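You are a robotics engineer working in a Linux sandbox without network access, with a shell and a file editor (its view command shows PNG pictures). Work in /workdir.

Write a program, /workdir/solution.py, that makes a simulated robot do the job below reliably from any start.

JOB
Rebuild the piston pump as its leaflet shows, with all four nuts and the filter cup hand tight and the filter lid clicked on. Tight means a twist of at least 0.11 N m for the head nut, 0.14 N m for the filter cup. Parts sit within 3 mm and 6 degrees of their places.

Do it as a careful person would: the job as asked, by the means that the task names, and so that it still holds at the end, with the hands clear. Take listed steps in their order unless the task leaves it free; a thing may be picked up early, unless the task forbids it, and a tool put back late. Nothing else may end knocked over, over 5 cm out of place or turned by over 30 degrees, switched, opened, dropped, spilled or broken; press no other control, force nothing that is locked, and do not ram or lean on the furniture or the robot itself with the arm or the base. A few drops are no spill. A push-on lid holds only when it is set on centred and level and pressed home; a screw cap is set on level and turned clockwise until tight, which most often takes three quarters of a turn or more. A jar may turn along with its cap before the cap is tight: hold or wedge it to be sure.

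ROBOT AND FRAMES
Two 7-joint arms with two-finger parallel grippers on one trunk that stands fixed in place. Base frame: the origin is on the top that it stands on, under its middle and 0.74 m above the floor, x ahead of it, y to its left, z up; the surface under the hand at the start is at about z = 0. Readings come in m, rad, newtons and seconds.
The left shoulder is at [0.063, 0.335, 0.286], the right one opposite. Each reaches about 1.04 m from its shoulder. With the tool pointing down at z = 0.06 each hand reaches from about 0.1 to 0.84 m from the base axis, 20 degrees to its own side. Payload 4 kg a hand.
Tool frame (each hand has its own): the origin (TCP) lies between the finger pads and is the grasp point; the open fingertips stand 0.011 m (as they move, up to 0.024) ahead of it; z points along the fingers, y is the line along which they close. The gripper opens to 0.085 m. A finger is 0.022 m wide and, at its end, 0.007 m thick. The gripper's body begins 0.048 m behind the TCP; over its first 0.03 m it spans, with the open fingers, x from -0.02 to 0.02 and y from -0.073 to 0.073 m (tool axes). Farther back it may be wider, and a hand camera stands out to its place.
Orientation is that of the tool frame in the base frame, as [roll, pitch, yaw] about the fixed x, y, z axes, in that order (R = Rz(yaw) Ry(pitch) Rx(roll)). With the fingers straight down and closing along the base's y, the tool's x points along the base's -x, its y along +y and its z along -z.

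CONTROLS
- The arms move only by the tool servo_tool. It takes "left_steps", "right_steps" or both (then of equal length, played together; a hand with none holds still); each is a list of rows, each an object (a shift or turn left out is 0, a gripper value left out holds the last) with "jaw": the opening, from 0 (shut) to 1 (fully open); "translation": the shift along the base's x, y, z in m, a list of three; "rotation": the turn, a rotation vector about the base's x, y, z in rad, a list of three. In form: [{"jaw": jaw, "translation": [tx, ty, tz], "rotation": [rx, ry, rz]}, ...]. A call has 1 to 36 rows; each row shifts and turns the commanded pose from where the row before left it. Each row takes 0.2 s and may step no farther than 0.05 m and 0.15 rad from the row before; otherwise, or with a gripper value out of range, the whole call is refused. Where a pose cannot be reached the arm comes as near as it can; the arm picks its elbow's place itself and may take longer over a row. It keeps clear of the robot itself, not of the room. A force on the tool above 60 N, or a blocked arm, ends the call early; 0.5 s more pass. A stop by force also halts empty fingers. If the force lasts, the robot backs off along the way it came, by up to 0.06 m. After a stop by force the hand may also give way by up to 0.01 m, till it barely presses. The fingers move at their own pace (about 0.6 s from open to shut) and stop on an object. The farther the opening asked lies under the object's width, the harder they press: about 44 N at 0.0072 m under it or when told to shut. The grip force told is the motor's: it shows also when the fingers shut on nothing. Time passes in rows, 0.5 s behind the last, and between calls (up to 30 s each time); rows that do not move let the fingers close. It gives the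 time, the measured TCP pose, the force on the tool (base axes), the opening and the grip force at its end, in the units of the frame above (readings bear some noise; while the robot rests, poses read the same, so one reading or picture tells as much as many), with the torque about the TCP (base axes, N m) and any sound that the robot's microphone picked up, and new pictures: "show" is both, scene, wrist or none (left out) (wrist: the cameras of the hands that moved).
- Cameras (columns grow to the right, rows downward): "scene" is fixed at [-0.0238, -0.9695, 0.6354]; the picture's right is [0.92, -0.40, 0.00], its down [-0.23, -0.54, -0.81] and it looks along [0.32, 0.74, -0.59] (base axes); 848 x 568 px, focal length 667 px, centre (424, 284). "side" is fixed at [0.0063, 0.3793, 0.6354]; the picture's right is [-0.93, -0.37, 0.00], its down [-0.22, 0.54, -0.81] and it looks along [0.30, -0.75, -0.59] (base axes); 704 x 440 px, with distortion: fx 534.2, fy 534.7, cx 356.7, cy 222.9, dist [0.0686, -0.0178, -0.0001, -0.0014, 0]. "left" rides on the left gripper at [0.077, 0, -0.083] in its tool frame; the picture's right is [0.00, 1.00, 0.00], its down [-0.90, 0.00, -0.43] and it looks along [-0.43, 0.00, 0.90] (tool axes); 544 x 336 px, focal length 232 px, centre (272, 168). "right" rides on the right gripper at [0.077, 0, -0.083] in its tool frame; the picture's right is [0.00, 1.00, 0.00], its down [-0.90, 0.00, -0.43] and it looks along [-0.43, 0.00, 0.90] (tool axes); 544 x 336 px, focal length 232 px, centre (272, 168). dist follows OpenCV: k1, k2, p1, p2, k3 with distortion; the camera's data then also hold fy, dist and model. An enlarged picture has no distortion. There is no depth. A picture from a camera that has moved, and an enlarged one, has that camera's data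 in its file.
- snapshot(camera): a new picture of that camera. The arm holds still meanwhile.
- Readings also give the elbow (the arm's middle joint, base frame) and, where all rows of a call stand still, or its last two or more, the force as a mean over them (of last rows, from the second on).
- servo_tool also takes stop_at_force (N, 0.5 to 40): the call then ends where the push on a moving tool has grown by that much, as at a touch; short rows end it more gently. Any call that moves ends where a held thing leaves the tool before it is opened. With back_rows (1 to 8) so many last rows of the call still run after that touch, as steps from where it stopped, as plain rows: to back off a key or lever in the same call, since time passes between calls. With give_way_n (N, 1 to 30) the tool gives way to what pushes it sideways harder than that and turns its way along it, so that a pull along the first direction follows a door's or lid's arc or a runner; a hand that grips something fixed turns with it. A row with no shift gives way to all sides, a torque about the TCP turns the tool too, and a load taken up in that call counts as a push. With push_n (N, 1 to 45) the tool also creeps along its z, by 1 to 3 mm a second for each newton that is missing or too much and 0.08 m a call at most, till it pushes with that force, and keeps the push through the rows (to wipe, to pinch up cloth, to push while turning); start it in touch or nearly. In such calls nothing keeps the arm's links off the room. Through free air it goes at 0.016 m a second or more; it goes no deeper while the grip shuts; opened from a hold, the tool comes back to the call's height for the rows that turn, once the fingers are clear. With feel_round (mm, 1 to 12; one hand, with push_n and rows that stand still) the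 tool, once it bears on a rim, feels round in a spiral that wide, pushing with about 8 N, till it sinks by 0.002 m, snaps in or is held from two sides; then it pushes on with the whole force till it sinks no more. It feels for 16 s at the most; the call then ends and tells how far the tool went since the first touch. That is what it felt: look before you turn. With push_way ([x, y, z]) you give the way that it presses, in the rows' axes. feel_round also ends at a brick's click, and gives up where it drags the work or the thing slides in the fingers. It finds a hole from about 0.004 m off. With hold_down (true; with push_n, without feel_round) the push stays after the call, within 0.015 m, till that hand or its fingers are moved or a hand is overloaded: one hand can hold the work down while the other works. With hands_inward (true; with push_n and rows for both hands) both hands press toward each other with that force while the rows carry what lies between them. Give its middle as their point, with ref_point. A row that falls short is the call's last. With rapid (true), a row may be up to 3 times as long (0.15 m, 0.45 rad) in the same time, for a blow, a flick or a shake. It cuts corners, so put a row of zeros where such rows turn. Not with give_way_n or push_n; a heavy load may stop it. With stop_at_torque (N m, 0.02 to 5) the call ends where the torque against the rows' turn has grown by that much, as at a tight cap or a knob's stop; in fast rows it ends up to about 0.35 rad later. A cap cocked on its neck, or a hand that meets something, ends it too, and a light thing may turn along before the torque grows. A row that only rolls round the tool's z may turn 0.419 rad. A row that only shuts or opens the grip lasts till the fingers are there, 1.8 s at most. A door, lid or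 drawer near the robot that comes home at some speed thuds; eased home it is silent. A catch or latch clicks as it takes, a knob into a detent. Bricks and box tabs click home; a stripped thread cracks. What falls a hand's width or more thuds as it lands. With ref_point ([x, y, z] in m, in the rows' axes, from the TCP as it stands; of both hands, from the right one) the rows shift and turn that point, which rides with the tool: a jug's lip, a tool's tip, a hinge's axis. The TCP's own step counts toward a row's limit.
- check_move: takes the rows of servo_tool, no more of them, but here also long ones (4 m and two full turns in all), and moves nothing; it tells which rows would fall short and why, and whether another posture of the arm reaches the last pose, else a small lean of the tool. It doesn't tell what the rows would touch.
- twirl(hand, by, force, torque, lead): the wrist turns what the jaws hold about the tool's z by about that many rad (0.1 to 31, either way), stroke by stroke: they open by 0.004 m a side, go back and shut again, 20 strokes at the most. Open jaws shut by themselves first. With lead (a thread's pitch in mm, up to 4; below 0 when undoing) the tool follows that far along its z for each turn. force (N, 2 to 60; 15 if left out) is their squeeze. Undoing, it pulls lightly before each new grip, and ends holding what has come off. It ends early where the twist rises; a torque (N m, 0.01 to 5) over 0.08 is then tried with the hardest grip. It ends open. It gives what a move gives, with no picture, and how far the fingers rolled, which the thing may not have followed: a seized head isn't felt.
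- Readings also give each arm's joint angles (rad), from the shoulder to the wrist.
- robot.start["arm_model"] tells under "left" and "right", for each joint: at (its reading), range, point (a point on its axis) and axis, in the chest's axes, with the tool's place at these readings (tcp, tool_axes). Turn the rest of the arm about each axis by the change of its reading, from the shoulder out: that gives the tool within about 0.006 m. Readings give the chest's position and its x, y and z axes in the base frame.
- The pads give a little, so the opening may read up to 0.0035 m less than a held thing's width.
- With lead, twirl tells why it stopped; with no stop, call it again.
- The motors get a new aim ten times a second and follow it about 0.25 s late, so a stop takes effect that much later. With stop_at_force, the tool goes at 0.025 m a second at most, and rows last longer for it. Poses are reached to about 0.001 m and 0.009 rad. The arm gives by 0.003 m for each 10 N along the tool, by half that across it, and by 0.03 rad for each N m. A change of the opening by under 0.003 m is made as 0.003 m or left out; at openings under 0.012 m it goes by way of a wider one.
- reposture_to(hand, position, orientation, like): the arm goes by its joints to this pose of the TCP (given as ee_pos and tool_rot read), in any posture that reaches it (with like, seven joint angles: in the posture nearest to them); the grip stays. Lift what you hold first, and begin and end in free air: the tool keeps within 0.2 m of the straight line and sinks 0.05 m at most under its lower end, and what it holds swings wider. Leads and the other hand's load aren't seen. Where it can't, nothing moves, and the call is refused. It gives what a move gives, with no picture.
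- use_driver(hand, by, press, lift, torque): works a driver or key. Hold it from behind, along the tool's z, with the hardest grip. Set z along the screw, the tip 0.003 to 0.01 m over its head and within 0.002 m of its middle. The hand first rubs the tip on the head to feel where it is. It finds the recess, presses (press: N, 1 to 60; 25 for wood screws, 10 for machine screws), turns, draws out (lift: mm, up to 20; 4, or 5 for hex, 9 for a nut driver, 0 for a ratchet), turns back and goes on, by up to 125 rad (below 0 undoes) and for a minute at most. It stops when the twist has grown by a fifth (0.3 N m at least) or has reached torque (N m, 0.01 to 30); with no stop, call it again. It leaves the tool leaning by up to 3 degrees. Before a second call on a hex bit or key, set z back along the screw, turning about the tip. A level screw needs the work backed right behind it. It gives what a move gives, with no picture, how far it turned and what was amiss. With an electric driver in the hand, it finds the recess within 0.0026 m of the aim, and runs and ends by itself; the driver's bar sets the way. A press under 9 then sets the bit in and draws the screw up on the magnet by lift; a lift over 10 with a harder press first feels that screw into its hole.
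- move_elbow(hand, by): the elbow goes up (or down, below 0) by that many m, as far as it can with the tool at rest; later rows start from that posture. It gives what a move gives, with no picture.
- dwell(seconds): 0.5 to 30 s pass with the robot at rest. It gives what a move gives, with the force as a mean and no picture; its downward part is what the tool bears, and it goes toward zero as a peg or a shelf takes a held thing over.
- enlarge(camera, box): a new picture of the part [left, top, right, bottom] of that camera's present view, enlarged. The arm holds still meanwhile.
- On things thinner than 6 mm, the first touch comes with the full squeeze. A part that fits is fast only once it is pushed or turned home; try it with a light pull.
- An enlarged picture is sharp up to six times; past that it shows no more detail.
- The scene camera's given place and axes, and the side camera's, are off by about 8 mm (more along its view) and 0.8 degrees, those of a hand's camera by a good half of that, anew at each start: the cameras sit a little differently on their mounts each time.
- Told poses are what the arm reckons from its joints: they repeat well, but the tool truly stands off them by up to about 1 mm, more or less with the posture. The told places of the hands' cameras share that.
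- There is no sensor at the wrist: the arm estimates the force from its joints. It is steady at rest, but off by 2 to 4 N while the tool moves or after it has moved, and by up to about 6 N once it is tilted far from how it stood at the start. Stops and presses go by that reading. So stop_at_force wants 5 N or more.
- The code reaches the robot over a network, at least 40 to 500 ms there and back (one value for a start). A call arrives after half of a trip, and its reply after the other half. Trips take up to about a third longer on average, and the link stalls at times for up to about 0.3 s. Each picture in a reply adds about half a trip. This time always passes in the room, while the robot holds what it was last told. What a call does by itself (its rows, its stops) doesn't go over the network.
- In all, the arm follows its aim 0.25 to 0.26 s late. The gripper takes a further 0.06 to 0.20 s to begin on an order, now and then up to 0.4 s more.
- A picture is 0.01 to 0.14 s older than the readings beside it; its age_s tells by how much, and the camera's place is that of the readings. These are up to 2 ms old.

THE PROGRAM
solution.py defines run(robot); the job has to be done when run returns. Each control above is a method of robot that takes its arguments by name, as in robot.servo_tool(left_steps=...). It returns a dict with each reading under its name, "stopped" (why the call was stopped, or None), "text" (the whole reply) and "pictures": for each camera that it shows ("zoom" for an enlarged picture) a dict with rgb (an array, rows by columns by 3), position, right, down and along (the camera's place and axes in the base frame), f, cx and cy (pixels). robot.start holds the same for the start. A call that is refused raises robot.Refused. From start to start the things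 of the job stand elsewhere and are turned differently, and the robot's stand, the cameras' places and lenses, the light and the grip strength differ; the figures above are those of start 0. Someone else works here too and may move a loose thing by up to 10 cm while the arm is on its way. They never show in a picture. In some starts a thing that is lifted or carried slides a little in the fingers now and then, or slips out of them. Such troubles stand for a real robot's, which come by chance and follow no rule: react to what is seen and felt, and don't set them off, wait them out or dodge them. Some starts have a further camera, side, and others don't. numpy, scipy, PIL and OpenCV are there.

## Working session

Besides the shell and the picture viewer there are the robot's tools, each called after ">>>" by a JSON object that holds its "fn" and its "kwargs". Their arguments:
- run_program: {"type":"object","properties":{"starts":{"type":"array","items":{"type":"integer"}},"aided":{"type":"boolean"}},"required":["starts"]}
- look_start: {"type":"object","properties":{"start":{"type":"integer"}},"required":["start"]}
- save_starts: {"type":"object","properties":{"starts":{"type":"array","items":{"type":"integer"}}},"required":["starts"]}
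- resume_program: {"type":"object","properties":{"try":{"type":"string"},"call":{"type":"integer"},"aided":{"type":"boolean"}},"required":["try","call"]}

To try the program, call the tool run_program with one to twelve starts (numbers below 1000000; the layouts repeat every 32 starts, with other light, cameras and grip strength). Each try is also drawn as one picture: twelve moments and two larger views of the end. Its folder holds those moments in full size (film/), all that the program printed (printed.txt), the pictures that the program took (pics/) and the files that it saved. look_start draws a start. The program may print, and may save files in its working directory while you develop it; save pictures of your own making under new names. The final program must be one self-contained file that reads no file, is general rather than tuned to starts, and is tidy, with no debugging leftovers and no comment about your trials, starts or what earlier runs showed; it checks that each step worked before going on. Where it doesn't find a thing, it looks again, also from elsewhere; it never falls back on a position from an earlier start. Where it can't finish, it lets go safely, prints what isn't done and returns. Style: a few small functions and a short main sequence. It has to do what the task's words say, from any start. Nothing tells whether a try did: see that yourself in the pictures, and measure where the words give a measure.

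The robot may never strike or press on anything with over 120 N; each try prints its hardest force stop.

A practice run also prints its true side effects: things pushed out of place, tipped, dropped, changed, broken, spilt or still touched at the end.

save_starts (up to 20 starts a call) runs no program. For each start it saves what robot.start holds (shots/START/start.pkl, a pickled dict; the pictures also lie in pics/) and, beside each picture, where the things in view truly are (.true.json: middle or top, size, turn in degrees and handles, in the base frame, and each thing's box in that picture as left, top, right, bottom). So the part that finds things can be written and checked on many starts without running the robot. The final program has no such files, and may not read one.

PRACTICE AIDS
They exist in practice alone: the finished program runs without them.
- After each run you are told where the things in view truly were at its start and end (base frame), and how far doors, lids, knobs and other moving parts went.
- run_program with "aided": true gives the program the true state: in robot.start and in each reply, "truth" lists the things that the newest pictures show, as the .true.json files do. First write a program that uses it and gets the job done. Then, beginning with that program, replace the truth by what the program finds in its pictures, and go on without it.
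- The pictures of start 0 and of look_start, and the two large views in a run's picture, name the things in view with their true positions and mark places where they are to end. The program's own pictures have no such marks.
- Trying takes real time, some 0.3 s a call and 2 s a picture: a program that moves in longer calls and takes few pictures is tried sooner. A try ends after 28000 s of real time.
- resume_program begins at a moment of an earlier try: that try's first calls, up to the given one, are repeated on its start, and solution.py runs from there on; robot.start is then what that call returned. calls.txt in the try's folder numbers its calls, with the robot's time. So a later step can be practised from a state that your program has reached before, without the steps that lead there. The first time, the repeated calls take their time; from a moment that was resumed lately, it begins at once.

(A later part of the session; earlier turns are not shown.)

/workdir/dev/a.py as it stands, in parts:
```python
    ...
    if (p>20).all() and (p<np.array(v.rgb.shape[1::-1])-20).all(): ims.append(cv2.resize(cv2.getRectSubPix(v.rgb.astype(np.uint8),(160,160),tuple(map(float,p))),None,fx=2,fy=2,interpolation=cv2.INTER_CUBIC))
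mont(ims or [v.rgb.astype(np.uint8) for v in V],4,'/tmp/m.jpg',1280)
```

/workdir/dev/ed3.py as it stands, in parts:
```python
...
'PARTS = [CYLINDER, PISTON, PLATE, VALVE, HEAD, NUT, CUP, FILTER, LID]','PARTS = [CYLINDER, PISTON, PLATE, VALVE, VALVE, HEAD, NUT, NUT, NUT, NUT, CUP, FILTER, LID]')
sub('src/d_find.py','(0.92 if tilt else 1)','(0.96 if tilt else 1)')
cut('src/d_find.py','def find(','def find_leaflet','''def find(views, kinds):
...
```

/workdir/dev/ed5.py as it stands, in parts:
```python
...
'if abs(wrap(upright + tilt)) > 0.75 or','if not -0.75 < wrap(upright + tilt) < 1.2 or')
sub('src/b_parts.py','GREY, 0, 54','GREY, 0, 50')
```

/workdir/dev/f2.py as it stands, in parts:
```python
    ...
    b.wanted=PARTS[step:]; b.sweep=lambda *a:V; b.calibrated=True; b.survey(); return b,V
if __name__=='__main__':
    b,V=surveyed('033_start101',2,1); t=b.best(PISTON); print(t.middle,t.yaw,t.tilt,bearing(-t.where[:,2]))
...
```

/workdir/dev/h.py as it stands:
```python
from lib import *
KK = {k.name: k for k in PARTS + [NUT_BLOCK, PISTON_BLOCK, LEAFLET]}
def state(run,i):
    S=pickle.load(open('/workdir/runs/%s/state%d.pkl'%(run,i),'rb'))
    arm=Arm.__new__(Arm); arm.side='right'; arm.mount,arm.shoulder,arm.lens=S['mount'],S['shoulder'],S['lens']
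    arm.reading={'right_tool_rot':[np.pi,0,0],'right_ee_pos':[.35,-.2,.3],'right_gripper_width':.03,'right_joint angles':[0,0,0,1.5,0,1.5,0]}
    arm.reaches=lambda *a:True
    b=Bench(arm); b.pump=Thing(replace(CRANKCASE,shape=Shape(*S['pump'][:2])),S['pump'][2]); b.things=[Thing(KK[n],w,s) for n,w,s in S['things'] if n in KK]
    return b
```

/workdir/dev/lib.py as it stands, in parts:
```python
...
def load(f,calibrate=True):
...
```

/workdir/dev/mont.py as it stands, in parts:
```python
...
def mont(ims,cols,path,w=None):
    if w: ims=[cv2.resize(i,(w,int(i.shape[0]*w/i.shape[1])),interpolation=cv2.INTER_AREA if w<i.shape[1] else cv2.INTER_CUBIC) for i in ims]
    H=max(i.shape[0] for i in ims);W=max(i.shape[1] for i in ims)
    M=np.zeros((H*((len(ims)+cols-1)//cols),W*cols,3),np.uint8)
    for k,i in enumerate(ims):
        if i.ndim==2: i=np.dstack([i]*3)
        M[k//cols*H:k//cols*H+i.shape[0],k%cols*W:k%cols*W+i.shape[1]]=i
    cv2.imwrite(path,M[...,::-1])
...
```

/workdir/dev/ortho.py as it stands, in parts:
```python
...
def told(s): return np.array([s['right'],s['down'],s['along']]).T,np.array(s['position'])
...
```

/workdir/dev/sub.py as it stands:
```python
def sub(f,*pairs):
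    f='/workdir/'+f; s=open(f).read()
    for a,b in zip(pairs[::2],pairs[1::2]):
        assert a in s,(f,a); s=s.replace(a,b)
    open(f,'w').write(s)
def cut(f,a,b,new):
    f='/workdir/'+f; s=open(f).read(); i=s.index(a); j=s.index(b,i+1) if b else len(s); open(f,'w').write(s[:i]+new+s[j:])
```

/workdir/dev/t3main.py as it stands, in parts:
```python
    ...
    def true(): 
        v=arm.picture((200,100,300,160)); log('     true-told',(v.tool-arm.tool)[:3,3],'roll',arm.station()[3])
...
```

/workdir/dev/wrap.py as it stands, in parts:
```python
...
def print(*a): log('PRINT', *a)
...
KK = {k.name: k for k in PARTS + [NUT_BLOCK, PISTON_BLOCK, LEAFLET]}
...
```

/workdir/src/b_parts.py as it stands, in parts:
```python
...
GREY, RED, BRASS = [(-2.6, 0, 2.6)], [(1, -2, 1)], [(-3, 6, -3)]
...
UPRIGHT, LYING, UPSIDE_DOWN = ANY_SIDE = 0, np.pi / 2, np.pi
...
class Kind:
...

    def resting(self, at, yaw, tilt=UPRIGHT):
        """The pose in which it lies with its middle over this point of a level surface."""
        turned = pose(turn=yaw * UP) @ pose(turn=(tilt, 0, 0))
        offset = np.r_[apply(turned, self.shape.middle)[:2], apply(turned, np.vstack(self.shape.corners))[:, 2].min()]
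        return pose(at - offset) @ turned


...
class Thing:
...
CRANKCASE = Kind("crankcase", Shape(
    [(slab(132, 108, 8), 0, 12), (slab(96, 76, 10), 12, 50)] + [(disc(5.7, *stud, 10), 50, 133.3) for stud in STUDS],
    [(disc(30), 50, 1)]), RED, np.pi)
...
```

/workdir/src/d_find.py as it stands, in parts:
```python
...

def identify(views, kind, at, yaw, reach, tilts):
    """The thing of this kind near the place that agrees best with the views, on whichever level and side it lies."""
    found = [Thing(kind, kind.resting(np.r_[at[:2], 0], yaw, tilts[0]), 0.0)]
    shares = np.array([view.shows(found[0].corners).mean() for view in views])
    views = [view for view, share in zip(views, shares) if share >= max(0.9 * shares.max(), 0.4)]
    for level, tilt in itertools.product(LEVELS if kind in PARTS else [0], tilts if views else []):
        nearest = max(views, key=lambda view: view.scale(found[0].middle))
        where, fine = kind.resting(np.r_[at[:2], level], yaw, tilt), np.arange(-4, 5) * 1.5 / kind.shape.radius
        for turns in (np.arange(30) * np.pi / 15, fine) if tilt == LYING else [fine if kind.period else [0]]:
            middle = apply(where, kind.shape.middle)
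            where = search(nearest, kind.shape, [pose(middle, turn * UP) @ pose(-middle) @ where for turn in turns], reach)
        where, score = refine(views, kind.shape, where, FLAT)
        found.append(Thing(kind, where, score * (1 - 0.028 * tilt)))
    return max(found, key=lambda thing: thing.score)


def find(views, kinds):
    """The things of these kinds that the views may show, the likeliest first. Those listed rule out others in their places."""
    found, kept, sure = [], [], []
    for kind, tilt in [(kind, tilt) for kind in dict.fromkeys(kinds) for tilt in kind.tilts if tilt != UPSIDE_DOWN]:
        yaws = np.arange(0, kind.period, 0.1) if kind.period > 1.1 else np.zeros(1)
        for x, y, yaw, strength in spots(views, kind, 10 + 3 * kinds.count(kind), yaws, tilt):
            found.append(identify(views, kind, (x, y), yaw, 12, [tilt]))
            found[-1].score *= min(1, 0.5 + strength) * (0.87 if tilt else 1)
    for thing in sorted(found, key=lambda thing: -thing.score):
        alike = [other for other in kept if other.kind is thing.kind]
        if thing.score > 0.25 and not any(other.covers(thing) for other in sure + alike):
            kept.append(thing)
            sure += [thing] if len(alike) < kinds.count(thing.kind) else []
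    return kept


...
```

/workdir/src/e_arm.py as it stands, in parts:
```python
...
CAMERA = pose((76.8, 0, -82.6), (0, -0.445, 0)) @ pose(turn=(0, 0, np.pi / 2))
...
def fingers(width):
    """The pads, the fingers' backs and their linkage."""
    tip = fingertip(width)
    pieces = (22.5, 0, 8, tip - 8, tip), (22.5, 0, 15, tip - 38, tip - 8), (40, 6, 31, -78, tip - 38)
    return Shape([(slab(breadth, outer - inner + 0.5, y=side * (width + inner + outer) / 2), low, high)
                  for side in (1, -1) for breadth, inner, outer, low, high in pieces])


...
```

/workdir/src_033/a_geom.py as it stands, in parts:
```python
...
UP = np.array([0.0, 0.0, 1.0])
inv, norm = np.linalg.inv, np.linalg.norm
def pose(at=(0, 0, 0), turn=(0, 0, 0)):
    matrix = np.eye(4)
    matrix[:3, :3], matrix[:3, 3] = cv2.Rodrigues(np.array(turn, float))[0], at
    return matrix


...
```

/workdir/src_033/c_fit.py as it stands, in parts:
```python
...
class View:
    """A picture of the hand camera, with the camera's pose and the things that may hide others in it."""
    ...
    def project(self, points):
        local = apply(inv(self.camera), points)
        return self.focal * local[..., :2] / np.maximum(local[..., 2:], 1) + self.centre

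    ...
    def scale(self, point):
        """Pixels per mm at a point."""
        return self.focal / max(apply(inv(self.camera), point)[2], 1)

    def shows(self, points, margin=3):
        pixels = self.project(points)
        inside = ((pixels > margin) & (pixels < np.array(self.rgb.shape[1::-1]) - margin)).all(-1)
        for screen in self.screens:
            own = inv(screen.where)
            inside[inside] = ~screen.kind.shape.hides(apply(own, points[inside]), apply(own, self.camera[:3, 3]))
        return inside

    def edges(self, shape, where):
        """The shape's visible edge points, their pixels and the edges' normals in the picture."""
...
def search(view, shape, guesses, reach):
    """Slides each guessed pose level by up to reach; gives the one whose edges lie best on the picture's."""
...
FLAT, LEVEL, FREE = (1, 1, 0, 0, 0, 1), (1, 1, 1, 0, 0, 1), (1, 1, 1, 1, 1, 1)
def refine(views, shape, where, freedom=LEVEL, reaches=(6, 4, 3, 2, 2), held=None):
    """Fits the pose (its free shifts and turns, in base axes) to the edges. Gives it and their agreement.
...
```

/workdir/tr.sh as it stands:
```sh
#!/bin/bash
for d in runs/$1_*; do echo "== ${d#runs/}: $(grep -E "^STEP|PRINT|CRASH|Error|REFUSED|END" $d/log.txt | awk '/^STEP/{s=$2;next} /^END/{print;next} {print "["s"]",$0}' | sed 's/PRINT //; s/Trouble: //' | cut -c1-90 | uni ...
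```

>>> {"fn": "run_program", "kwargs": {"starts": [1,4,7,11,14,15,28,32,37,41], "aided": true}}

```text
start 1: the program ran to its end; ended at 451 s after 238 calls; force stops 0; side effects: pump piston was dropped, not set down; pump head was dropped, not set down; pump plate was dropped, not set down; picture: runs/034_start1/film.png
truly, at the start (base frame, m): finned cylinder middle [0.19, -0.115, 0.022], turned 114.0 degrees; piston middle [0.445, 0.123, 0.033], turned 93.0 degrees; valve plate middle [0.383, -0.072, 0.016], turned -107.0 degrees; disc valve middle [0.451, -0.16, 0.008], turned -179.0 degrees; disc valve middle [0.312, -0.027, 0.008], turned 80.0 degrees; cylinder head middle [0.191, 0.012, 0.018], turned 46.0 degrees; pleated filter middle [0.374, -0.325, 0.013], turned -94.0 degrees; head nut middle [0.151, -0.412, 0.008], turned 87.0 degrees; head nut middle [0.254, -0.425, 0.019], turned -19.0 degrees; head nut middle [0.212, -0.352, 0.008], turned -151.0 degrees; head nut middle [0.183, -0.222, 0.008], turned -26.0 degrees; filter cup middle [0.457, -0.22, 0.015], turned 67.0 degrees; filter lid middle [0.45, -0.333, 0.009], turned -164.0 degrees; pump leaflet middle [0.614, -0.205, 0.133], turned -90.0 degrees; short plate rest middle [0.383, -0.072, 0.006], turned -107.0 degrees; piston block middle [0.395, 0.057, 0.016], turned -90.0 degrees
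truly, at the end (base frame, m): finned cylinder middle [0.113, 0.002, 0.022], turned 137.0 degrees; piston middle [0.322, -0.118, 0.019], turned -77.0 degrees; valve plate middle [0.343, -0.046, 0.004], turned -58.0 degrees; disc valve middle [0.484, -0.113, 0.008], turned 150.0 degrees; disc valve middle [0.304, 0.003, 0.008], turned 87.0 degrees; cylinder head middle [0.309, -0.023, 0.026], turned -35.0 degrees; pleated filter middle [0.351, -0.336, 0.013], turned -128.0 degrees; head nut middle [0.151, -0.412, 0.008], turned 87.0 degrees; head nut middle [0.254, -0.425, 0.019], turned -19.0 degrees; head nut middle [0.212, -0.352, 0.008], turned -151.0 degrees; head nut middle [0.183, -0.222, 0.008], turned -26.0 degrees; filter cup middle [0.488, -0.157, 0.015], turned 132.0 degrees; filter lid middle [0.447, -0.27, 0.009], turned -42.0 degrees; short plate rest middle [0.421, -0.091, 0.006], turned -93.0 degrees; piston block middle [0.395, 0.057, 0.016], turned -90.0 degrees; pump crankcase middle [0.338, -0.205, 0.067], turned -90.0 degrees

start 4: the program ran to its end; ended at 465 s after 241 calls; force stops 0; side effects: none; picture: runs/034_start4/film.png
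truly, at the start (base frame, m): finned cylinder middle [0.192, -0.064, 0.022], turned -126.0 degrees; piston middle [0.377, 0.229, 0.033], turned -178.0 degrees; valve plate middle [0.351, 0.052, 0.016], turned -86.0 degrees; disc valve middle [0.435, -0.009, 0.008], turned 79.0 degrees; disc valve middle [0.393, -0.348, 0.008], turned -52.0 degrees; cylinder head middle [0.199, 0.092, 0.018], turned -12.0 degrees; pleated filter middle [0.554, -0.339, 0.013], turned -21.0 degrees; head nut middle [0.266, -0.196, 0.008], turned 151.0 degrees; head nut middle [0.221, -0.173, 0.008], turned -69.0 degrees; head nut middle [0.186, -0.157, 0.008], turned 66.0 degrees; head nut middle [0.446, -0.144, 0.008], turned -127.0 degrees; filter cup middle [0.4, -0.213, 0.015], turned -178.0 degrees; filter lid middle [0.388, -0.403, 0.009], turned -92.0 degrees; pump leaflet middle [0.596, -0.06, 0.133], turned -94.0 degrees; pump crankcase middle [0.338, -0.105, 0.067], turned -90.0 degrees; short plate rest middle [0.351, 0.052, 0.006], turned -86.0 degrees
truly, at the end (base frame, m): finned cylinder middle [0.107, -0.145, 0.022], turned 56.0 degrees; piston middle [0.285, 0.006, 0.02], turned 74.0 degrees; valve plate middle [0.345, -0.008, 0.011], turned -129.0 degrees; disc valve middle [0.435, -0.009, 0.008], turned 79.0 degrees; disc valve middle [0.384, -0.374, 0.008], turned -37.0 degrees; cylinder head middle [0.217, -0.007, 0.018], turned -150.0 degrees; pleated filter middle [0.465, -0.21, 0.013], turned 110.0 degrees; head nut middle [0.266, -0.196, 0.008], turned 151.0 degrees; head nut middle [0.221, -0.173, 0.008], turned -69.0 degrees; head nut middle [0.189, -0.161, 0.008], turned 78.0 degrees; head nut middle [0.446, -0.144, 0.008], turned -127.0 degrees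; filter cup middle [0.412, -0.243, 0.015], turned 108.0 degrees; filter lid middle [0.456, -0.375, 0.009], turned 61.0 degrees; pump crankcase middle [0.338, -0.105, 0.067], turned -90.0 degrees; short plate rest middle [0.346, 0.118, 0.006], turned -85.0 degrees; piston block middle [0.395, 0.157, 0.016], turned -90.0 degrees

start 7: the program ran to its end; ended at 482 s after 264 calls; force stops 0; side effects: pump barrel was dropped, not set down; pump plate was dropped, not set down; pump piston was dropped, not set down; pump head was dropped, not set down; picture: runs/034_start7/film.png
truly, at the start (base frame, m): finned cylinder middle [0.152, -0.125, 0.022], turned 157.0 degrees; piston middle [0.32, 0.144, 0.033], turned -167.0 degrees; valve plate middle [0.417, 0.044, 0.016], turned -106.0 degrees; disc valve middle [0.219, -0.408, 0.008], turned 53.0 degrees; disc valve middle [0.31, 0.024, 0.008], turned -37.0 degrees; cylinder head middle [0.232, 0.116, 0.018], turned 17.0 degrees; pleated filter middle [0.604, -0.399, 0.013], turned 17.0 degrees; head nut middle [0.167, -0.261, 0.008], turned 51.0 degrees; head nut middle [0.352, -0.303, 0.008], turned 162.0 degrees; head nut middle [0.439, -0.044, 0.008], turned -151.0 degrees; head nut middle [0.454, -0.125, 0.008], turned -48.0 degrees; filter cup middle [0.156, 0.004, 0.015], turned -110.0 degrees; filter lid middle [0.423, -0.322, 0.009], turned 128.0 degrees; pump leaflet middle [0.608, -0.105, 0.133], turned -93.0 degrees; pump crankcase middle [0.338, -0.105, 0.067], turned -90.0 degrees; short plate rest middle [0.417, 0.044, 0.006], turned -106.0 degrees
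truly, at the end (base frame, m): finned cylinder middle [0.172, -0.228, 0.032], turned 74.0 degrees; piston middle [0.283, -0.041, 0.019], turned 71.0 degrees; valve plate middle [0.471, -0.174, 0.004], turned 72.0 degrees; disc valve middle [0.219, -0.408, 0.008], turned 53.0 degrees; disc valve middle [0.305, 0.021, 0.008], turned -37.0 degrees; cylinder head middle [0.155, 0.204, 0.028], turned -63.0 degrees; pleated filter middle [0.39, -0.194, 0.013], turned -57.0 degrees; head nut middle [0.165, -0.268, 0.008], turned 52.0 degrees; head nut middle [0.352, -0.303, 0.008], turned 162.0 degrees; head nut middle [0.439, -0.044, 0.008], turned -151.0 degrees; head nut middle [0.454, -0.125, 0.008], turned -49.0 degrees; filter cup middle [0.207, -0.016, 0.015], turned -74.0 degrees; filter lid middle [0.415, -0.28, 0.009], turned -177.0 degrees; pump crankcase middle [0.338, -0.105, 0.067], turned -90.0 degrees; piston block middle [0.395, 0.157, 0.016], turned -90.0 degrees; short plate rest middle [0.5, 0.098, 0.006], turned -97.0 degrees

start 11: the program ran to its end; ended at 414 s after 197 calls; force stops 0; side effects: pump plate was dropped, not set down; pump barrel was dropped, not set down; pump head was dropped, not set down; picture: runs/034_start11/film.png
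truly, at the start (base frame, m): finned cylinder middle [0.404, -0.096, 0.022], turned 71.0 degrees; piston middle [0.301, 0.123, 0.033], turned -7.0 degrees; valve plate middle [0.218, 0.088, 0.016], turned -61.0 degrees; disc valve middle [0.117, -0.208, 0.008], turned -170.0 degrees; disc valve middle [0.098, -0.034, 0.008], turned 159.0 degrees; cylinder head middle [0.185, -0.117, 0.018], turned -90.0 degrees; pleated filter middle [0.255, -0.365, 0.013], turned 50.0 degrees; head nut middle [0.417, -0.28, 0.008], turned 120.0 degrees; head nut middle [0.111, -0.161, 0.008], turned -93.0 degrees; head nut middle [0.145, -0.045, 0.008], turned 15.0 degrees; head nut middle [0.187, -0.384, 0.008], turned 150.0 degrees; filter cup middle [0.347, -0.219, 0.015], turned -83.0 degrees; filter lid middle [0.369, -0.335, 0.009], turned 179.0 degrees; pump leaflet middle [0.564, -0.055, 0.133], turned -90.0 degrees; light switch rocker middle [0.686, -0.25, 0.453], turned to 7.0 degrees (shut -7.0, open 7.0); pump crankcase middle [0.288, -0.055, 0.067], turned -90.0 degrees
truly, at the end (base frame, m): finned cylinder middle [0.436, -0.044, 0.028], turned 83.0 degrees; piston middle [0.27, 0.234, 0.033], turned 22.0 degrees; valve plate middle [0.26, 0.131, 0.004], turned -61.0 degrees; disc valve middle [0.117, -0.208, 0.008], turned -170.0 degrees; disc valve middle [-0.073, 0.157, 0.008], turned -44.0 degrees; cylinder head middle [0.1, 0.008, 0.018], turned -125.0 degrees; pleated filter middle [0.23, -0.142, 0.013], turned 92.0 degrees; head nut middle [0.417, -0.28, 0.008], turned 120.0 degrees; head nut middle [0.111, -0.161, 0.008], turned -93.0 degrees; head nut middle [0.145, -0.045, 0.008], turned 15.0 degrees; head nut middle [0.187, -0.384, 0.008], turned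 150.0 degrees; filter cup middle [0.322, -0.155, 0.015], turned 9.0 degrees; filter lid middle [0.3, -0.315, 0.009], turned 180.0 degrees; spring bolt middle [0.248, 0.304, 0.018], turned -90.0 degrees; piston block middle [0.346, 0.208, 0.016], turned -90.0 degrees; clutch spring middle [0.172, 0.304, 0.028], turned -90.0 degrees
truly, parts that move: light switch rocker turns from -7 (shut) to 7 (open) degrees: 7 at the start, 7 to 7 on the way, 7 at the end

start 14: the program ran to its end; ended at 421 s after 220 calls; force stops 0; side effects: pump piston was dropped, not set down; pump barrel was dropped, not set down; pump head was dropped, not set down; pump plate was dropped, not set down; picture: runs/034_start14/film.png
truly, at the start (base frame, m): finned cylinder middle [0.145, 0.028, 0.022], turned 28.0 degrees; piston middle [0.225, 0.226, 0.033], turned -104.0 degrees; valve plate middle [0.338, 0.083, 0.016], turned -113.0 degrees; disc valve middle [0.33, -0.15, 0.008], turned -63.0 degrees; disc valve middle [0.186, -0.131, 0.008], turned 113.0 degrees; cylinder head middle [0.248, 0.132, 0.018], turned 94.0 degrees; pleated filter middle [0.424, -0.21, 0.013], turned -94.0 degrees; head nut middle [0.44, -0.267, 0.008], turned -109.0 degrees; head nut middle [0.395, -0.305, 0.008], turned -97.0 degrees; head nut middle [0.279, -0.292, 0.007], turned 88.0 degrees; head nut middle [0.408, -0.095, 0.008], turned -8.0 degrees; filter cup middle [-0.013, -0.243, 0.015], turned -105.0 degrees; filter lid middle [0.327, -0.321, 0.009], turned -54.0 degrees; pump leaflet middle [0.554, 0.048, 0.133], turned -92.0 degrees; pump crankcase middle [0.288, -0.055, 0.067], turned -90.0 degrees; short plate rest middle [0.338, 0.083, 0.006], turned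 -113.0 degrees
truly, at the end (base frame, m): finned cylinder middle [0.201, 0.045, 0.039], turned 96.0 degrees; piston middle [0.29, 0.035, 0.019], turned 69.0 degrees; valve plate middle [0.352, 0.056, 0.015], turned 168.0 degrees; disc valve middle [0.334, -0.147, 0.008], turned -55.0 degrees; disc valve middle [0.186, -0.131, 0.008], turned 113.0 degrees; cylinder head middle [0.132, 0.313, 0.028], turned 78.0 degrees; pleated filter middle [0.373, -0.112, 0.013], turned 43.0 degrees; head nut middle [0.44, -0.267, 0.008], turned -109.0 degrees; head nut middle [0.395, -0.305, 0.008], turned -97.0 degrees; head nut middle [0.279, -0.292, 0.007], turned 88.0 degrees; head nut middle [0.408, -0.095, 0.008], turned -8.0 degrees; filter cup middle [-0.013, -0.243, 0.015], turned -105.0 degrees; filter lid middle [0.318, -0.187, 0.009], turned -44.0 degrees; pump crankcase middle [0.288, -0.055, 0.067], turned -90.0 degrees; short plate rest middle [0.34, 0.087, 0.006], turned -115.0 degrees; piston block middle [0.345, 0.207, 0.016], turned -90.0 degrees

start 15: the program ran to its end; ended at 426 s after 227 calls; force stops 0; side effects: pump piston was dropped, not set down; pump head was dropped, not set down; pump plate was dropped, not set down; pump barrel was dropped, not set down; picture: runs/034_start15/film.png
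truly, at the start (base frame, m): finned cylinder middle [0.219, 0.023, 0.022], turned -171.0 degrees; piston middle [0.219, 0.119, 0.033], turned 96.0 degrees; valve plate middle [0.425, 0.034, 0.016], turned -56.0 degrees; disc valve middle [0.488, -0.254, 0.008], turned -159.0 degrees; disc valve middle [0.314, -0.404, 0.008], turned -40.0 degrees; cylinder head middle [0.184, -0.106, 0.018], turned -101.0 degrees; pleated filter middle [0.49, -0.42, 0.013], turned -7.0 degrees; head nut middle [0.196, -0.206, 0.008], turned 55.0 degrees; head nut middle [0.27, -0.198, 0.008], turned -97.0 degrees; head nut middle [0.48, -0.359, 0.008], turned 68.0 degrees; head nut middle [0.373, -0.313, 0.008], turned 53.0 degrees; filter cup middle [0.463, -0.102, 0.015], turned -140.0 degrees; filter lid middle [0.399, -0.379, 0.009], turned 94.0 degrees; pump leaflet middle [0.614, -0.105, 0.133], turned -90.0 degrees; pump crankcase middle [0.338, -0.105, 0.067], turned -90.0 degrees; short plate rest middle [0.425, 0.034, 0.006], turned -56.0 degrees
truly, at the end (base frame, m): finned cylinder middle [0.237, 0.022, 0.022], turned -134.0 degrees; piston middle [0.341, 0.118, 0.019], turned 74.0 degrees; valve plate middle [0.473, 0.002, 0.01], turned -43.0 degrees; disc valve middle [0.488, -0.254, 0.008], turned -159.0 degrees; disc valve middle [0.314, -0.404, 0.008], turned -40.0 degrees; cylinder head middle [0.157, -0.083, 0.018], turned -72.0 degrees; pleated filter middle [0.491, -0.298, 0.021], turned 127.0 degrees; head nut middle [0.196, -0.206, 0.008], turned 55.0 degrees; head nut middle [0.27, -0.198, 0.008], turned -97.0 degrees; head nut middle [0.48, -0.359, 0.008], turned 68.0 degrees; head nut middle [0.373, -0.313, 0.008], turned 53.0 degrees; filter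 cup middle [0.436, -0.167, 0.015], turned -142.0 degrees; filter lid middle [0.362, -0.208, 0.009], turned -49.0 degrees; pump crankcase middle [0.338, -0.105, 0.067], turned -90.0 degrees; short plate rest middle [0.422, 0.072, 0.006], turned -35.0 degrees; piston block middle [0.396, 0.159, 0.016], turned -92.0 degrees
truly, parts that move: light switch rocker turns from -7 (shut) to 7 (open) degrees: 7 at the start, 7 to 7 on the way, 7 at the end

start 28: the program ran to its end; ended at 466 s after 244 calls; force stops 0; side effects: pump barrel was dropped, not set down; pump piston was dropped, not set down; pump plate was dropped, not set down; pump head was dropped, not set down; picture: runs/034_start28/film.png
truly, at the start (base frame, m): finned cylinder middle [0.233, -0.309, 0.022], turned -21.0 degrees; piston middle [0.104, -0.45, 0.033], turned -169.0 degrees; valve plate middle [0.358, -0.31, 0.016], turned -99.0 degrees; disc valve middle [0.412, -0.514, 0.008], turned 44.0 degrees; disc valve middle [0.441, -0.44, 0.008], turned 148.0 degrees; cylinder head middle [0.214, -0.185, 0.018], turned 31.0 degrees; pleated filter middle [0.097, -0.723, 0.013], turned -71.0 degrees; head nut middle [0.112, -0.638, 0.008], turned 26.0 degrees; head nut middle [0.379, -0.587, 0.008], turned -40.0 degrees; head nut middle [0.348, -0.71, 0.008], turned -73.0 degrees; head nut middle [0.347, -0.563, 0.008], turned 9.0 degrees; filter cup middle [0.08, -0.558, 0.015], turned -174.0 degrees; filter lid middle [0.457, -0.734, 0.009], turned 88.0 degrees; pegged nut block middle [0.205, -0.645, 0.009], turned -90.0 degrees; pressure plate middle [0.355, -0.012, 0.024], turned -104.0 degrees; piston block middle [0.345, -0.193, 0.016], turned -90.0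 degrees
truly, at the end (base frame, m): finned cylinder middle [0.349, -0.281, 0.035], turned -1.0 degrees; piston middle [0.138, -0.365, 0.019], turned -21.0 degrees; valve plate middle [0.377, -0.384, 0.01], turned -54.0 degrees; disc valve middle [0.412, -0.514, 0.008], turned 44.0 degrees; disc valve middle [0.441, -0.44, 0.008], turned 148.0 degrees; cylinder head middle [0.199, -0.147, 0.027], turned -37.0 degrees; pleated filter middle [0.224, -0.584, 0.024], turned 131.0 degrees; head nut middle [0.112, -0.638, 0.008], turned 26.0 degrees; head nut middle [0.379, -0.587, 0.008], turned -39.0 degrees; head nut middle [0.348, -0.71, 0.008], turned -73.0 degrees; head nut middle [0.347, -0.563, 0.008], turned 9.0 degrees; filter cup middle [0.056, -0.496, 0.015], turned 101.0 degrees; filter lid middle [0.292, -0.588, 0.009], turned 144.0 degrees; pump crankcase middle [0.288, -0.455, 0.067], turned -90.0 degrees; pegged nut block middle [0.205, -0.645, 0.009], turned -90.0 degrees; friction plate middle [0.355, 0.612, 0.014], turned -62.0 degrees

start 32: the program ran to its end; ended at 469 s after 243 calls; force stops 0; side effects: pump head was dropped, not set down; pump piston was dropped, not set down; pump barrel was dropped, not set down; pump plate was dropped, not set down; picture: runs/034_start32/film.png
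truly, at the start (base frame, m): finned cylinder middle [0.248, -0.178, 0.022], turned 32.0 degrees; piston middle [0.143, -0.059, 0.033], turned -31.0 degrees; valve plate middle [0.384, -0.165, 0.016], turned -79.0 degrees; disc valve middle [0.443, -0.265, 0.008], turned 175.0 degrees; disc valve middle [0.487, -0.322, 0.008], turned 81.0 degrees; cylinder head middle [0.284, -0.035, 0.018], turned -168.0 degrees; pleated filter middle [0.439, -0.505, 0.013], turned 38.0 degrees; head nut middle [0.178, -0.248, 0.008], turned -178.0 degrees; head nut middle [0.493, -0.364, 0.008], turned 130.0 degrees; head nut middle [0.337, -0.593, 0.019], turned 52.0 degrees; head nut middle [0.335, -0.403, 0.008], turned -46.0 degrees; filter cup middle [0.193, -0.359, 0.015], turned -153.0 degrees; filter lid middle [0.142, -0.544, 0.009], turned 13.0 degrees; light switch rocker middle [0.736, -0.5, 0.453], turned to 7.0 degrees (shut -7.0, open 7.0); piston block middle [0.395, -0.043, 0.016], turned -90.0 degrees; pegged nut block middle [0.325, -0.523, 0.009], turned -92.0 degrees
truly, at the end (base frame, m): finned cylinder middle [0.294, -0.13, 0.022], turned -152.0 degrees; piston middle [0.218, -0.156, 0.019], turned 37.0 degrees; valve plate middle [0.345, -0.197, 0.012], turned -20.0 degrees; disc valve middle [0.444, -0.264, 0.008], turned 175.0 degrees; disc valve middle [0.487, -0.322, 0.008], turned 81.0 degrees; cylinder head middle [0.327, -0.231, 0.04], turned 171.0 degrees; pleated filter middle [0.435, -0.294, 0.02], turned 65.0 degrees; head nut middle [0.178, -0.248, 0.008], turned -178.0 degrees; head nut middle [0.493, -0.364, 0.008], turned 130.0 degrees; head nut middle [0.337, -0.593, 0.019], turned 52.0 degrees; head nut middle [0.335, -0.403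, 0.008], turned -46.0 degrees; filter cup middle [0.103, -0.538, 0.015], turned 115.0 degrees; filter lid middle [0.187, -0.534, 0.009], turned -15.0 degrees; pump crankcase middle [0.338, -0.305, 0.067], turned -90.0 degrees; short plate rest middle [0.384, -0.164, 0.006], turned -79.0 degrees; piston block middle [0.395, -0.043, 0.016], turned -90.0 degrees
truly, parts that move: light switch rocker turns from -7 (shut) to 7 (open) degrees: 7 at the start, 7 to 7 on the way, 7 at the end

start 37: the program ran to its end; ended at 459 s after 238 calls; force stops 0; side effects: pump cup on the floor; picture: runs/034_start37/film.png
truly, at the start (base frame, m): finned cylinder middle [0.45, -0.346, 0.022], turned 68.0 degrees; piston middle [0.227, -0.152, 0.033], turned -34.0 degrees; valve plate middle [0.372, -0.033, 0.016], turned -90.0 degrees; disc valve middle [0.367, -0.314, 0.008], turned -128.0 degrees; disc valve middle [0.222, -0.087, 0.008], turned -47.0 degrees; cylinder head middle [0.159, 0.0, 0.018], turned -50.0 degrees; pleated filter middle [0.491, -0.487, 0.013], turned 132.0 degrees; head nut middle [0.339, -0.445, 0.008], turned 41.0 degrees; head nut middle [0.314, -0.538, 0.008], turned -159.0 degrees; head nut middle [0.307, -0.076, 0.008], turned 128.0 degrees; head nut middle [0.247, -0.265, 0.008], turned 139.0 degrees; filter cup middle [0.155, -0.148, 0.015], turned -13.0 degrees; filter lid middle [0.395, -0.502, 0.009], turned -90.0 degrees; pump leaflet middle [0.614, -0.205, 0.133], turned -90.0 degrees; short plate rest middle [0.372, -0.033, 0.006], turned -90.0 degrees; piston block middle [0.395, 0.057, 0.016], turned -90.0 degrees
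truly, at the end (base frame, m): finned cylinder middle [0.444, -0.104, 0.036], turned 112.0 degrees; piston middle [0.179, -0.261, 0.033], turned -14.0 degrees; valve plate middle [0.458, -0.091, 0.004], turned 0.0 degrees; disc valve middle [0.366, -0.316, 0.008], turned -127.0 degrees; disc valve middle [0.188, -0.058, 0.008], turned 72.0 degrees; cylinder head middle [0.249, -0.124, 0.018], turned -69.0 degrees; pleated filter middle [0.445, -0.348, 0.013], turned 61.0 degrees; head nut middle [0.339, -0.445, 0.008], turned 41.0 degrees; head nut middle [0.314, -0.538, 0.008], turned -159.0 degrees; head nut middle [0.307, -0.076, 0.008], turned 128.0 degrees; head nut middle [0.247, -0.265, 0.008], turned 139.0 degrees; filter cup middle [-0.001, 1.431, -0.715], turned -117.0 degrees; filter lid middle [0.374, -0.351, 0.009], turned -3.0 degrees; pump leaflet middle [0.618, -0.204, 0.133], turned -90.0 degrees; pump crankcase middle [0.338, -0.205, 0.067], turned -90.0 degrees; short plate rest middle [0.372, -0.033, 0.006], turned -90.0 degrees
truly, parts that move: light switch rocker turns from -7 (shut) to 7 (open) degrees: 7 at the start, 7 to 7 on the way, 7 at the end

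start 41: the program ran to its end; ended at 531 s after 255 calls; force stops 0; side effects: pump cup on the floor; pump head was dropped, not set down; pump plate was dropped, not set down; pump piston was dropped, not set down; picture: runs/034_start41/film.png
truly, at the start (base frame, m): finned cylinder middle [0.171, -0.041, 0.022], turned 148.0 degrees; piston middle [0.251, 0.086, 0.033], turned 170.0 degrees; valve plate middle [0.434, 0.008, 0.016], turned -64.0 degrees; disc valve middle [0.32, -0.464, 0.008], turned -80.0 degrees; disc valve middle [0.314, -0.008, 0.008], turned 17.0 degrees; cylinder head middle [0.189, -0.177, 0.018], turned 123.0 degrees; pleated filter middle [0.446, -0.29, 0.013], turned 54.0 degrees; head nut middle [0.213, -0.256, 0.008], turned -100.0 degrees; head nut middle [0.327, -0.345, 0.008], turned -158.0 degrees; head nut middle [0.267, -0.455, 0.019], turned -120.0 degrees; head nut middle [0.149, -0.418, 0.008], turned -128.0 degrees; filter cup middle [0.47, -0.409, 0.015], turned 15.0 degrees; filter lid middle [0.388, -0.432, 0.009], turned -76.0 degrees; pump leaflet middle [0.601, -0.122, 0.133], turned -88.0 degrees; short plate rest middle [0.434, 0.008, 0.006], turned -64.0 degrees; piston block middle [0.395, 0.107, 0.016], turned -90.0 degrees
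truly, at the end (base frame, m): finned cylinder middle [0.237, -0.258, 0.028], turned -145.0 degrees; piston middle [0.306, -0.002, 0.019], turned 142.0 degrees; valve plate middle [0.452, -0.096, 0.004], turned 160.0 degrees; disc valve middle [0.32, -0.464, 0.008], turned -80.0 degrees; disc valve middle [0.311, 0.039, 0.008], turned -39.0 degrees; cylinder head middle [0.178, -0.171, 0.039], turned -143.0 degrees; pleated filter middle [0.393, -0.297, 0.013], turned 81.0 degrees; head nut middle [0.229, -0.301, 0.007], turned -148.0 degrees; head nut middle [0.327, -0.345, 0.008], turned -158.0 degrees; head nut middle [0.267, -0.455, 0.019], turned -120.0 degrees; head nut middle [0.149, -0.418, 0.008], turned -128.0 degrees; filter cup middle [0.612, -0.625, -0.725], turned -121.0 degrees; filter lid middle [0.359, -0.42, 0.009], turned 41.0 degrees; pump crankcase middle [0.338, -0.155, 0.067], turned -90.0 degrees; short plate rest middle [0.434, 0.008, 0.006], turned -64.0 degrees; piston block middle [0.395, 0.107, 0.016], turned -90.0 degrees
truly, parts that move: light switch rocker turns from -7 (shut) to 7 (open) degrees: 7 at the start, 7 to 7 on the way, 7 at the end
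```

```bash
cd /workdir/dev && cat > dr.py <<'E'
from h import *
def drops(names):
    for f in sorted(glob.glob('/workdir/runs/034_*/drop*.pkl')):
        D=pickle.load(open(f,'rb'))
        if D['kind'] not in names: continue
        V=[View(s,D['mount']) for s in D['shots']]
        for v in V: v.tool=v.told@inv(CAMERA); v.screens.append(Thing(Kind('f',fingers(85),GREY),v.tool))
        T=[t for s in D['shots'] for t in s['truth'] if t['name']==D['kind']]
        D['true']=np.array(T[0]['centre'])*1e3 if T else None; D['views']=V; D['name']=f.split('/')[-2][9:]+f[-5]
        yield D
def crop(v,P,txt='',th=None,r=70):
    im=v.rgb.astype(np.uint8); p=v.project(P); k=200/(2*r*v.scale(P))
    M=np.array([[k,0,100-k*p[0]],[0,k,100-k*p[1]]]); im=cv2.warpAffine(im,M,(200,200),flags=cv2.INTER_CUBIC)
    if th is not None:
        for q in v.edges(th.kind.shape,th.where)[1]: cv2.circle(im,tuple(((M@np.r_[q,1])*16).astype(int).tolist()),8,(0,255,0),-1,cv2.LINE_AA,4)
    cv2.putText(im,txt,(2,12),0,0.42,(255,255,0)); return im
def bestview(V,P): return min(V,key=lambda v:norm((v.project(P)-(272,168))/(272,168))+2*(not v.shows(P[None])[0]))
if __name__=='__main__':
    ims=[]
    for names in (['valve plate'],['finned cylinder'],['cylinder head']):
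        for D in drops(names):
            if D['true'] is None: print(D['name'],D['kind'],'not in view'); continue
            ims.append(crop(bestview(D['views'],D['true']),D['true'],'%s z%.0f d%.0f'%(D['name'],D['true'][2],norm((D['true']-D['spot'])[:2]))))
    mont(ims,8,'/tmp/m.jpg')
E
python dr.py; cd ..; ./tr.sh 034 | cut -c1-300; grep -h PICK runs/034_*/log.txt | awk '$NF>0.1' | sort | uniq -c
```

```text
10 valve plate not in view
11 finned cylinder not in view
== 034_start1: [] the hand finds no way to the place END real 915 
== 034_start11: [] the filter lid is not where it was seen [] the piston is not where it was seen END real 851 
== 034_start14: [] the valve plate is not where it was seen [] the hand finds no way to the place END real 861 
== 034_start15: [] the valve plate is not where it was seen [] the filter cup is not where it was seen END real 894 
== 034_start28: [] the valve plate is not where it was seen END real 901 
== 034_start32: [] the valve plate is not where it was seen END real 919 
== 034_start37: [] the valve plate is not where it was seen [] the piston is not where it was seen END real 890 
== 034_start4: [] the valve plate is not where it was seen END real 909 
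== 034_start41: END real 921 
== 034_start7: END real 884 
      1 PICK piston tilt 1.5707963267948966
```

View /tmp/m.jpg

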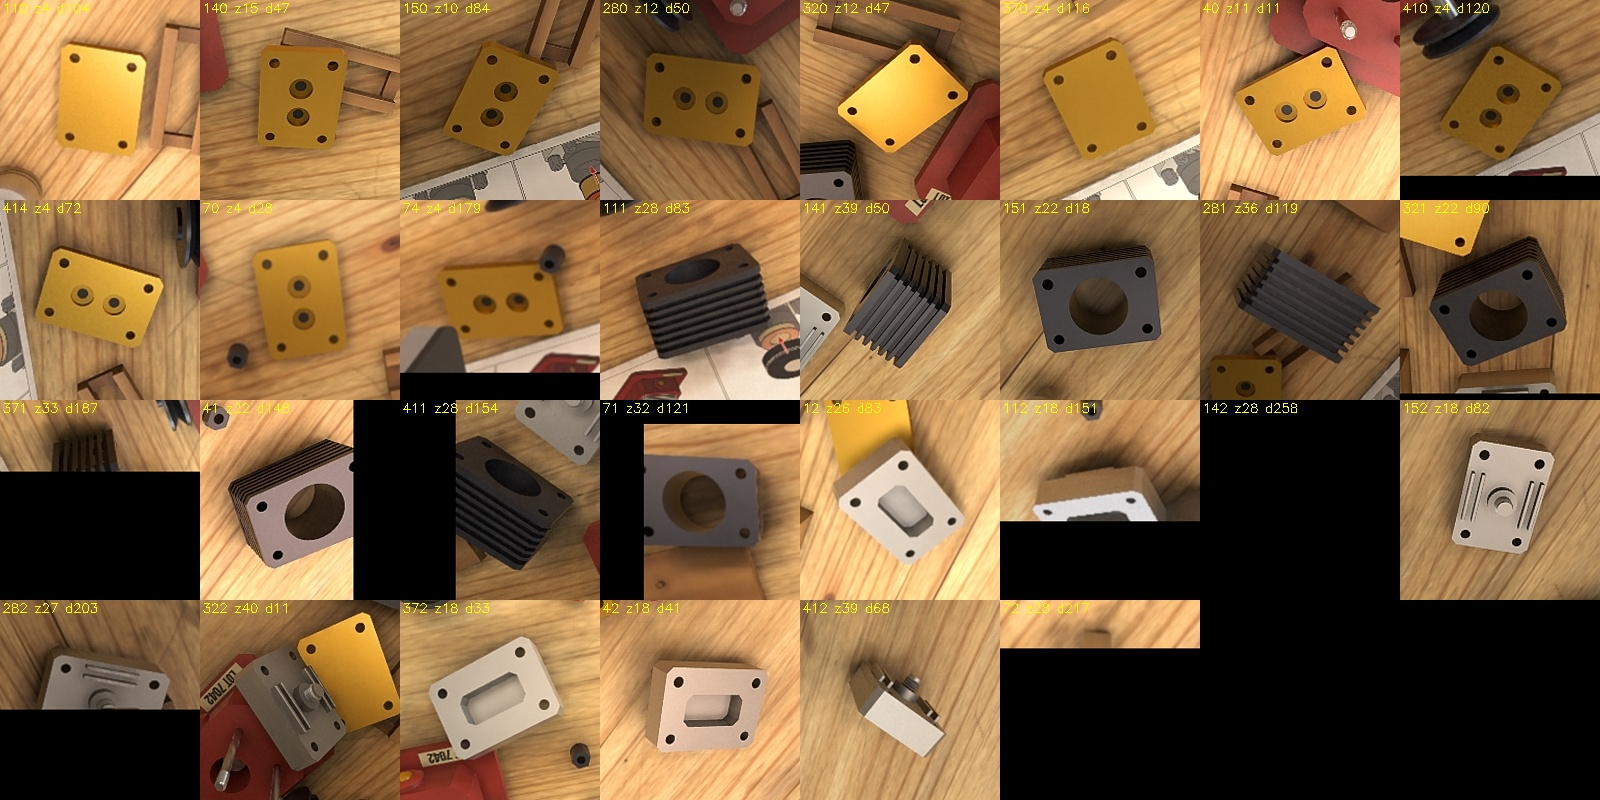

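```bash
cd /workdir/dev && python - <<'E'
from sub import *
sub('src/b_parts.py','''    def resting(self, at, yaw, tilt=UPRIGHT):
''','''    def resting(self, at, yaw, tilt=UPRIGHT, spin=0):
''','pose(turn=yaw * UP) @ pose(turn=(tilt, 0, 0))','pose(turn=yaw * UP) @ pose(turn=(tilt, 0, 0)) @ pose(turn=spin * UP)')
sub('src/d_find.py','def find(views, kinds):','''def tumbled(views, kind, at, reach):
    """Like identify, for a thing that may lean or lie any way up."""
    at, shape, found = np.r_[at[:2], 0], kind.shape, []
    views = best_views(views, Thing(kind, kind.resting(at, 0)))
    for tilt in np.linspace(0, np.pi, 9) if views else []:
        for spin in np.linspace(0, kind.period, max(round(2.5 * kind.period * np.sin(tilt)), 1), endpoint=False):
            guesses = [kind.resting(at, yaw, tilt, spin) for yaw in np.arange(24) * np.pi / 12]
            where = search(views[0], shape, guesses, reach)
            found.append(Thing(kind, *refine(views[:3], shape, where, FREE, (14, 10, 7, 5))))
    found = sorted(found, key=lambda thing: -thing.score)[:6]
    found = [Thing(kind, *refine(views, shape, thing.where, FREE)) for thing in found]
    return max(found, key=lambda thing: thing.score * (1 - 0.028 * thing.tilt) * (-5 < thing.foot < 55),
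               default=Thing(kind, kind.resting(at, 0), 0.0))


def find(views, kinds):''','''def identify(views, kind, at, yaw, reach, tilts):''','''def best_views(views, thing):
    """The views that show most of the thing, the nearest first."""
    shares = np.array([view.shows(thing.corners).mean() for view in views])
    views = [view for view, share in zip(views, shares) if share >= max(0.9 * shares.max(), 0.4)]
    return sorted(views, key=lambda view: -view.scale(thing.middle))


def identify(views, kind, at, yaw, reach, tilts):''','''    shares = np.array([view.shows(found[0].corners).mean() for view in views])
    views = [view for view, share in zip(views, shares) if share >= max(0.9 * shares.max(), 0.4)]
    for level''','''    views = best_views(views, found[0])
    for level''','''        nearest = max(views, key=lambda view: view.scale(found[0].middle))
''','','search(nearest, kind.shape','search(views[0], kind.shape')
E
cat > a.py <<'E'
from dr import *
ims=[];rng=np.random.default_rng(0)
for name in sys.argv[1:]:
  for D in drops([name]):
    if D['true'] is None: continue
    k=KK[name]; t0=time.time(); V=D['views']
    pump=Thing(CRANKCASE,D['pump'])
    for v in V: v.screens.append(pump)
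    th=tumbled(V,k,D['true']+rng.uniform(-12,12,3),22)
    if th.score==0: continue
    print(D['name'],'%.2f tilt %.2f foot %.0f'%(th.score,th.tilt,th.foot),th.middle-D['true'],'%.0fs'%(time.time()-t0),len(best_views(V,th)),end=' | ')
    ims.append(crop(bestview(V,D['true']),D['true'],'%s %.2f t%.2f'%(D['name'],th.score,th.tilt),th))
mont(ims,8,'/tmp/m.jpg')
E
python a.py "valve plate" "finned cylinder" "cylinder head"; python - <<'E'
import json,glob
f=glob.glob('/workdir/shots/*/pics/*scene.true.json')[0]
T=json.load(open(f)); T=T if isinstance(T,list) else T.get('things',T)
print([t for t in T if 'rest' in t['name']])
E
```

```text
110 0.88 tilt 3.14 foot 0 [-0.28 -0.25  0.46] 4s 2 | 140 0.83 tilt 0.25 foot -0 [-0.06 -0.62 -0.22] 4s 2 | 150 0.85 tilt 0.16 foot 0 [-0.04 -1.72  0.72] 4s 2 | 280 0.81 tilt 0.17 foot 0 [-0.74  0.26 -0.65] 5s 2 | 320 0.85 tilt 2.98 foot 0 [ 0.3  -0.96 -0.66] 5s 3 | 370 0.88 tilt 3.13 foot -1 [ 0.78 -0.73 -0.75] 3s 2 | 40 0.81 tilt 0.16 foot 1 [-0.82  1.37  0.73] 4s 2 | 410 0.83 tilt 0.01 foot -0 [ 1.83 -1.75 -0.11] 3s 1 | 414 0.87 tilt 0.00 foot -0 [ 1.35 -1.72 -0.28] 3s 2 | 70 0.70 tilt 0.03 foot -1 [0.56 0.28 0.37] 3s 3 | 74 0.83 tilt 2.07 foot 3 [24.17 11.95 39.02] 3s 1 | 111 0.34 tilt 1.56 foot 3 [-1.73  2.02 21.15] 4s 2 | 141 0.68 tilt 1.57 foot 0 [-0.55 -1.06  0.08] 4s 2 | 151 0.90 tilt 0.01 foot -0 [ 1.38 -1.31 -0.14] 4s 3 | 281 0.43 tilt 1.64 foot -2 [ 2.83 -0.12 -6.35] 3s 2 | 321 0.87 tilt 0.01 foot 1 [ 0.04 -0.19  0.79] 4s 1 | 41 0.86 tilt 0.01 foot -0 [-1.47  1.63 -0.13] 3s 1 | 411 0.73 tilt 1.57 foot -1 [ 0.74 -1.39 -0.21] 3s 1 | 71 0.82 tilt 0.24 foot -1 [ 1.68  0.03 -0.73] 3s 1 | 12 0.83 tilt 2.60 foot 0 [-2.7  -0.3   6.13] 4s 2 | 112 0.74 tilt 1.61 foot 6 [-4.34  9.96 24.91] 3s 0 | 152 0.72 tilt 0.00 foot -0 [ 0.46 -0.95 -7.53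] 4s 2 | 322 0.73 tilt 2.02 foot 0 [ 0.38 -7.51 -3.46] 5s 3 | 372 0.81 tilt 2.69 foot -0 [-1.79 -1.54  5.95] 5s 3 | 42 0.73 tilt 2.73 foot -0 [-3.16  0.26  6.41] 5s 3 | 412 0.63 tilt 1.57 foot -1 [ 3.38  4.62 -0.54] 4s 2 | []
```

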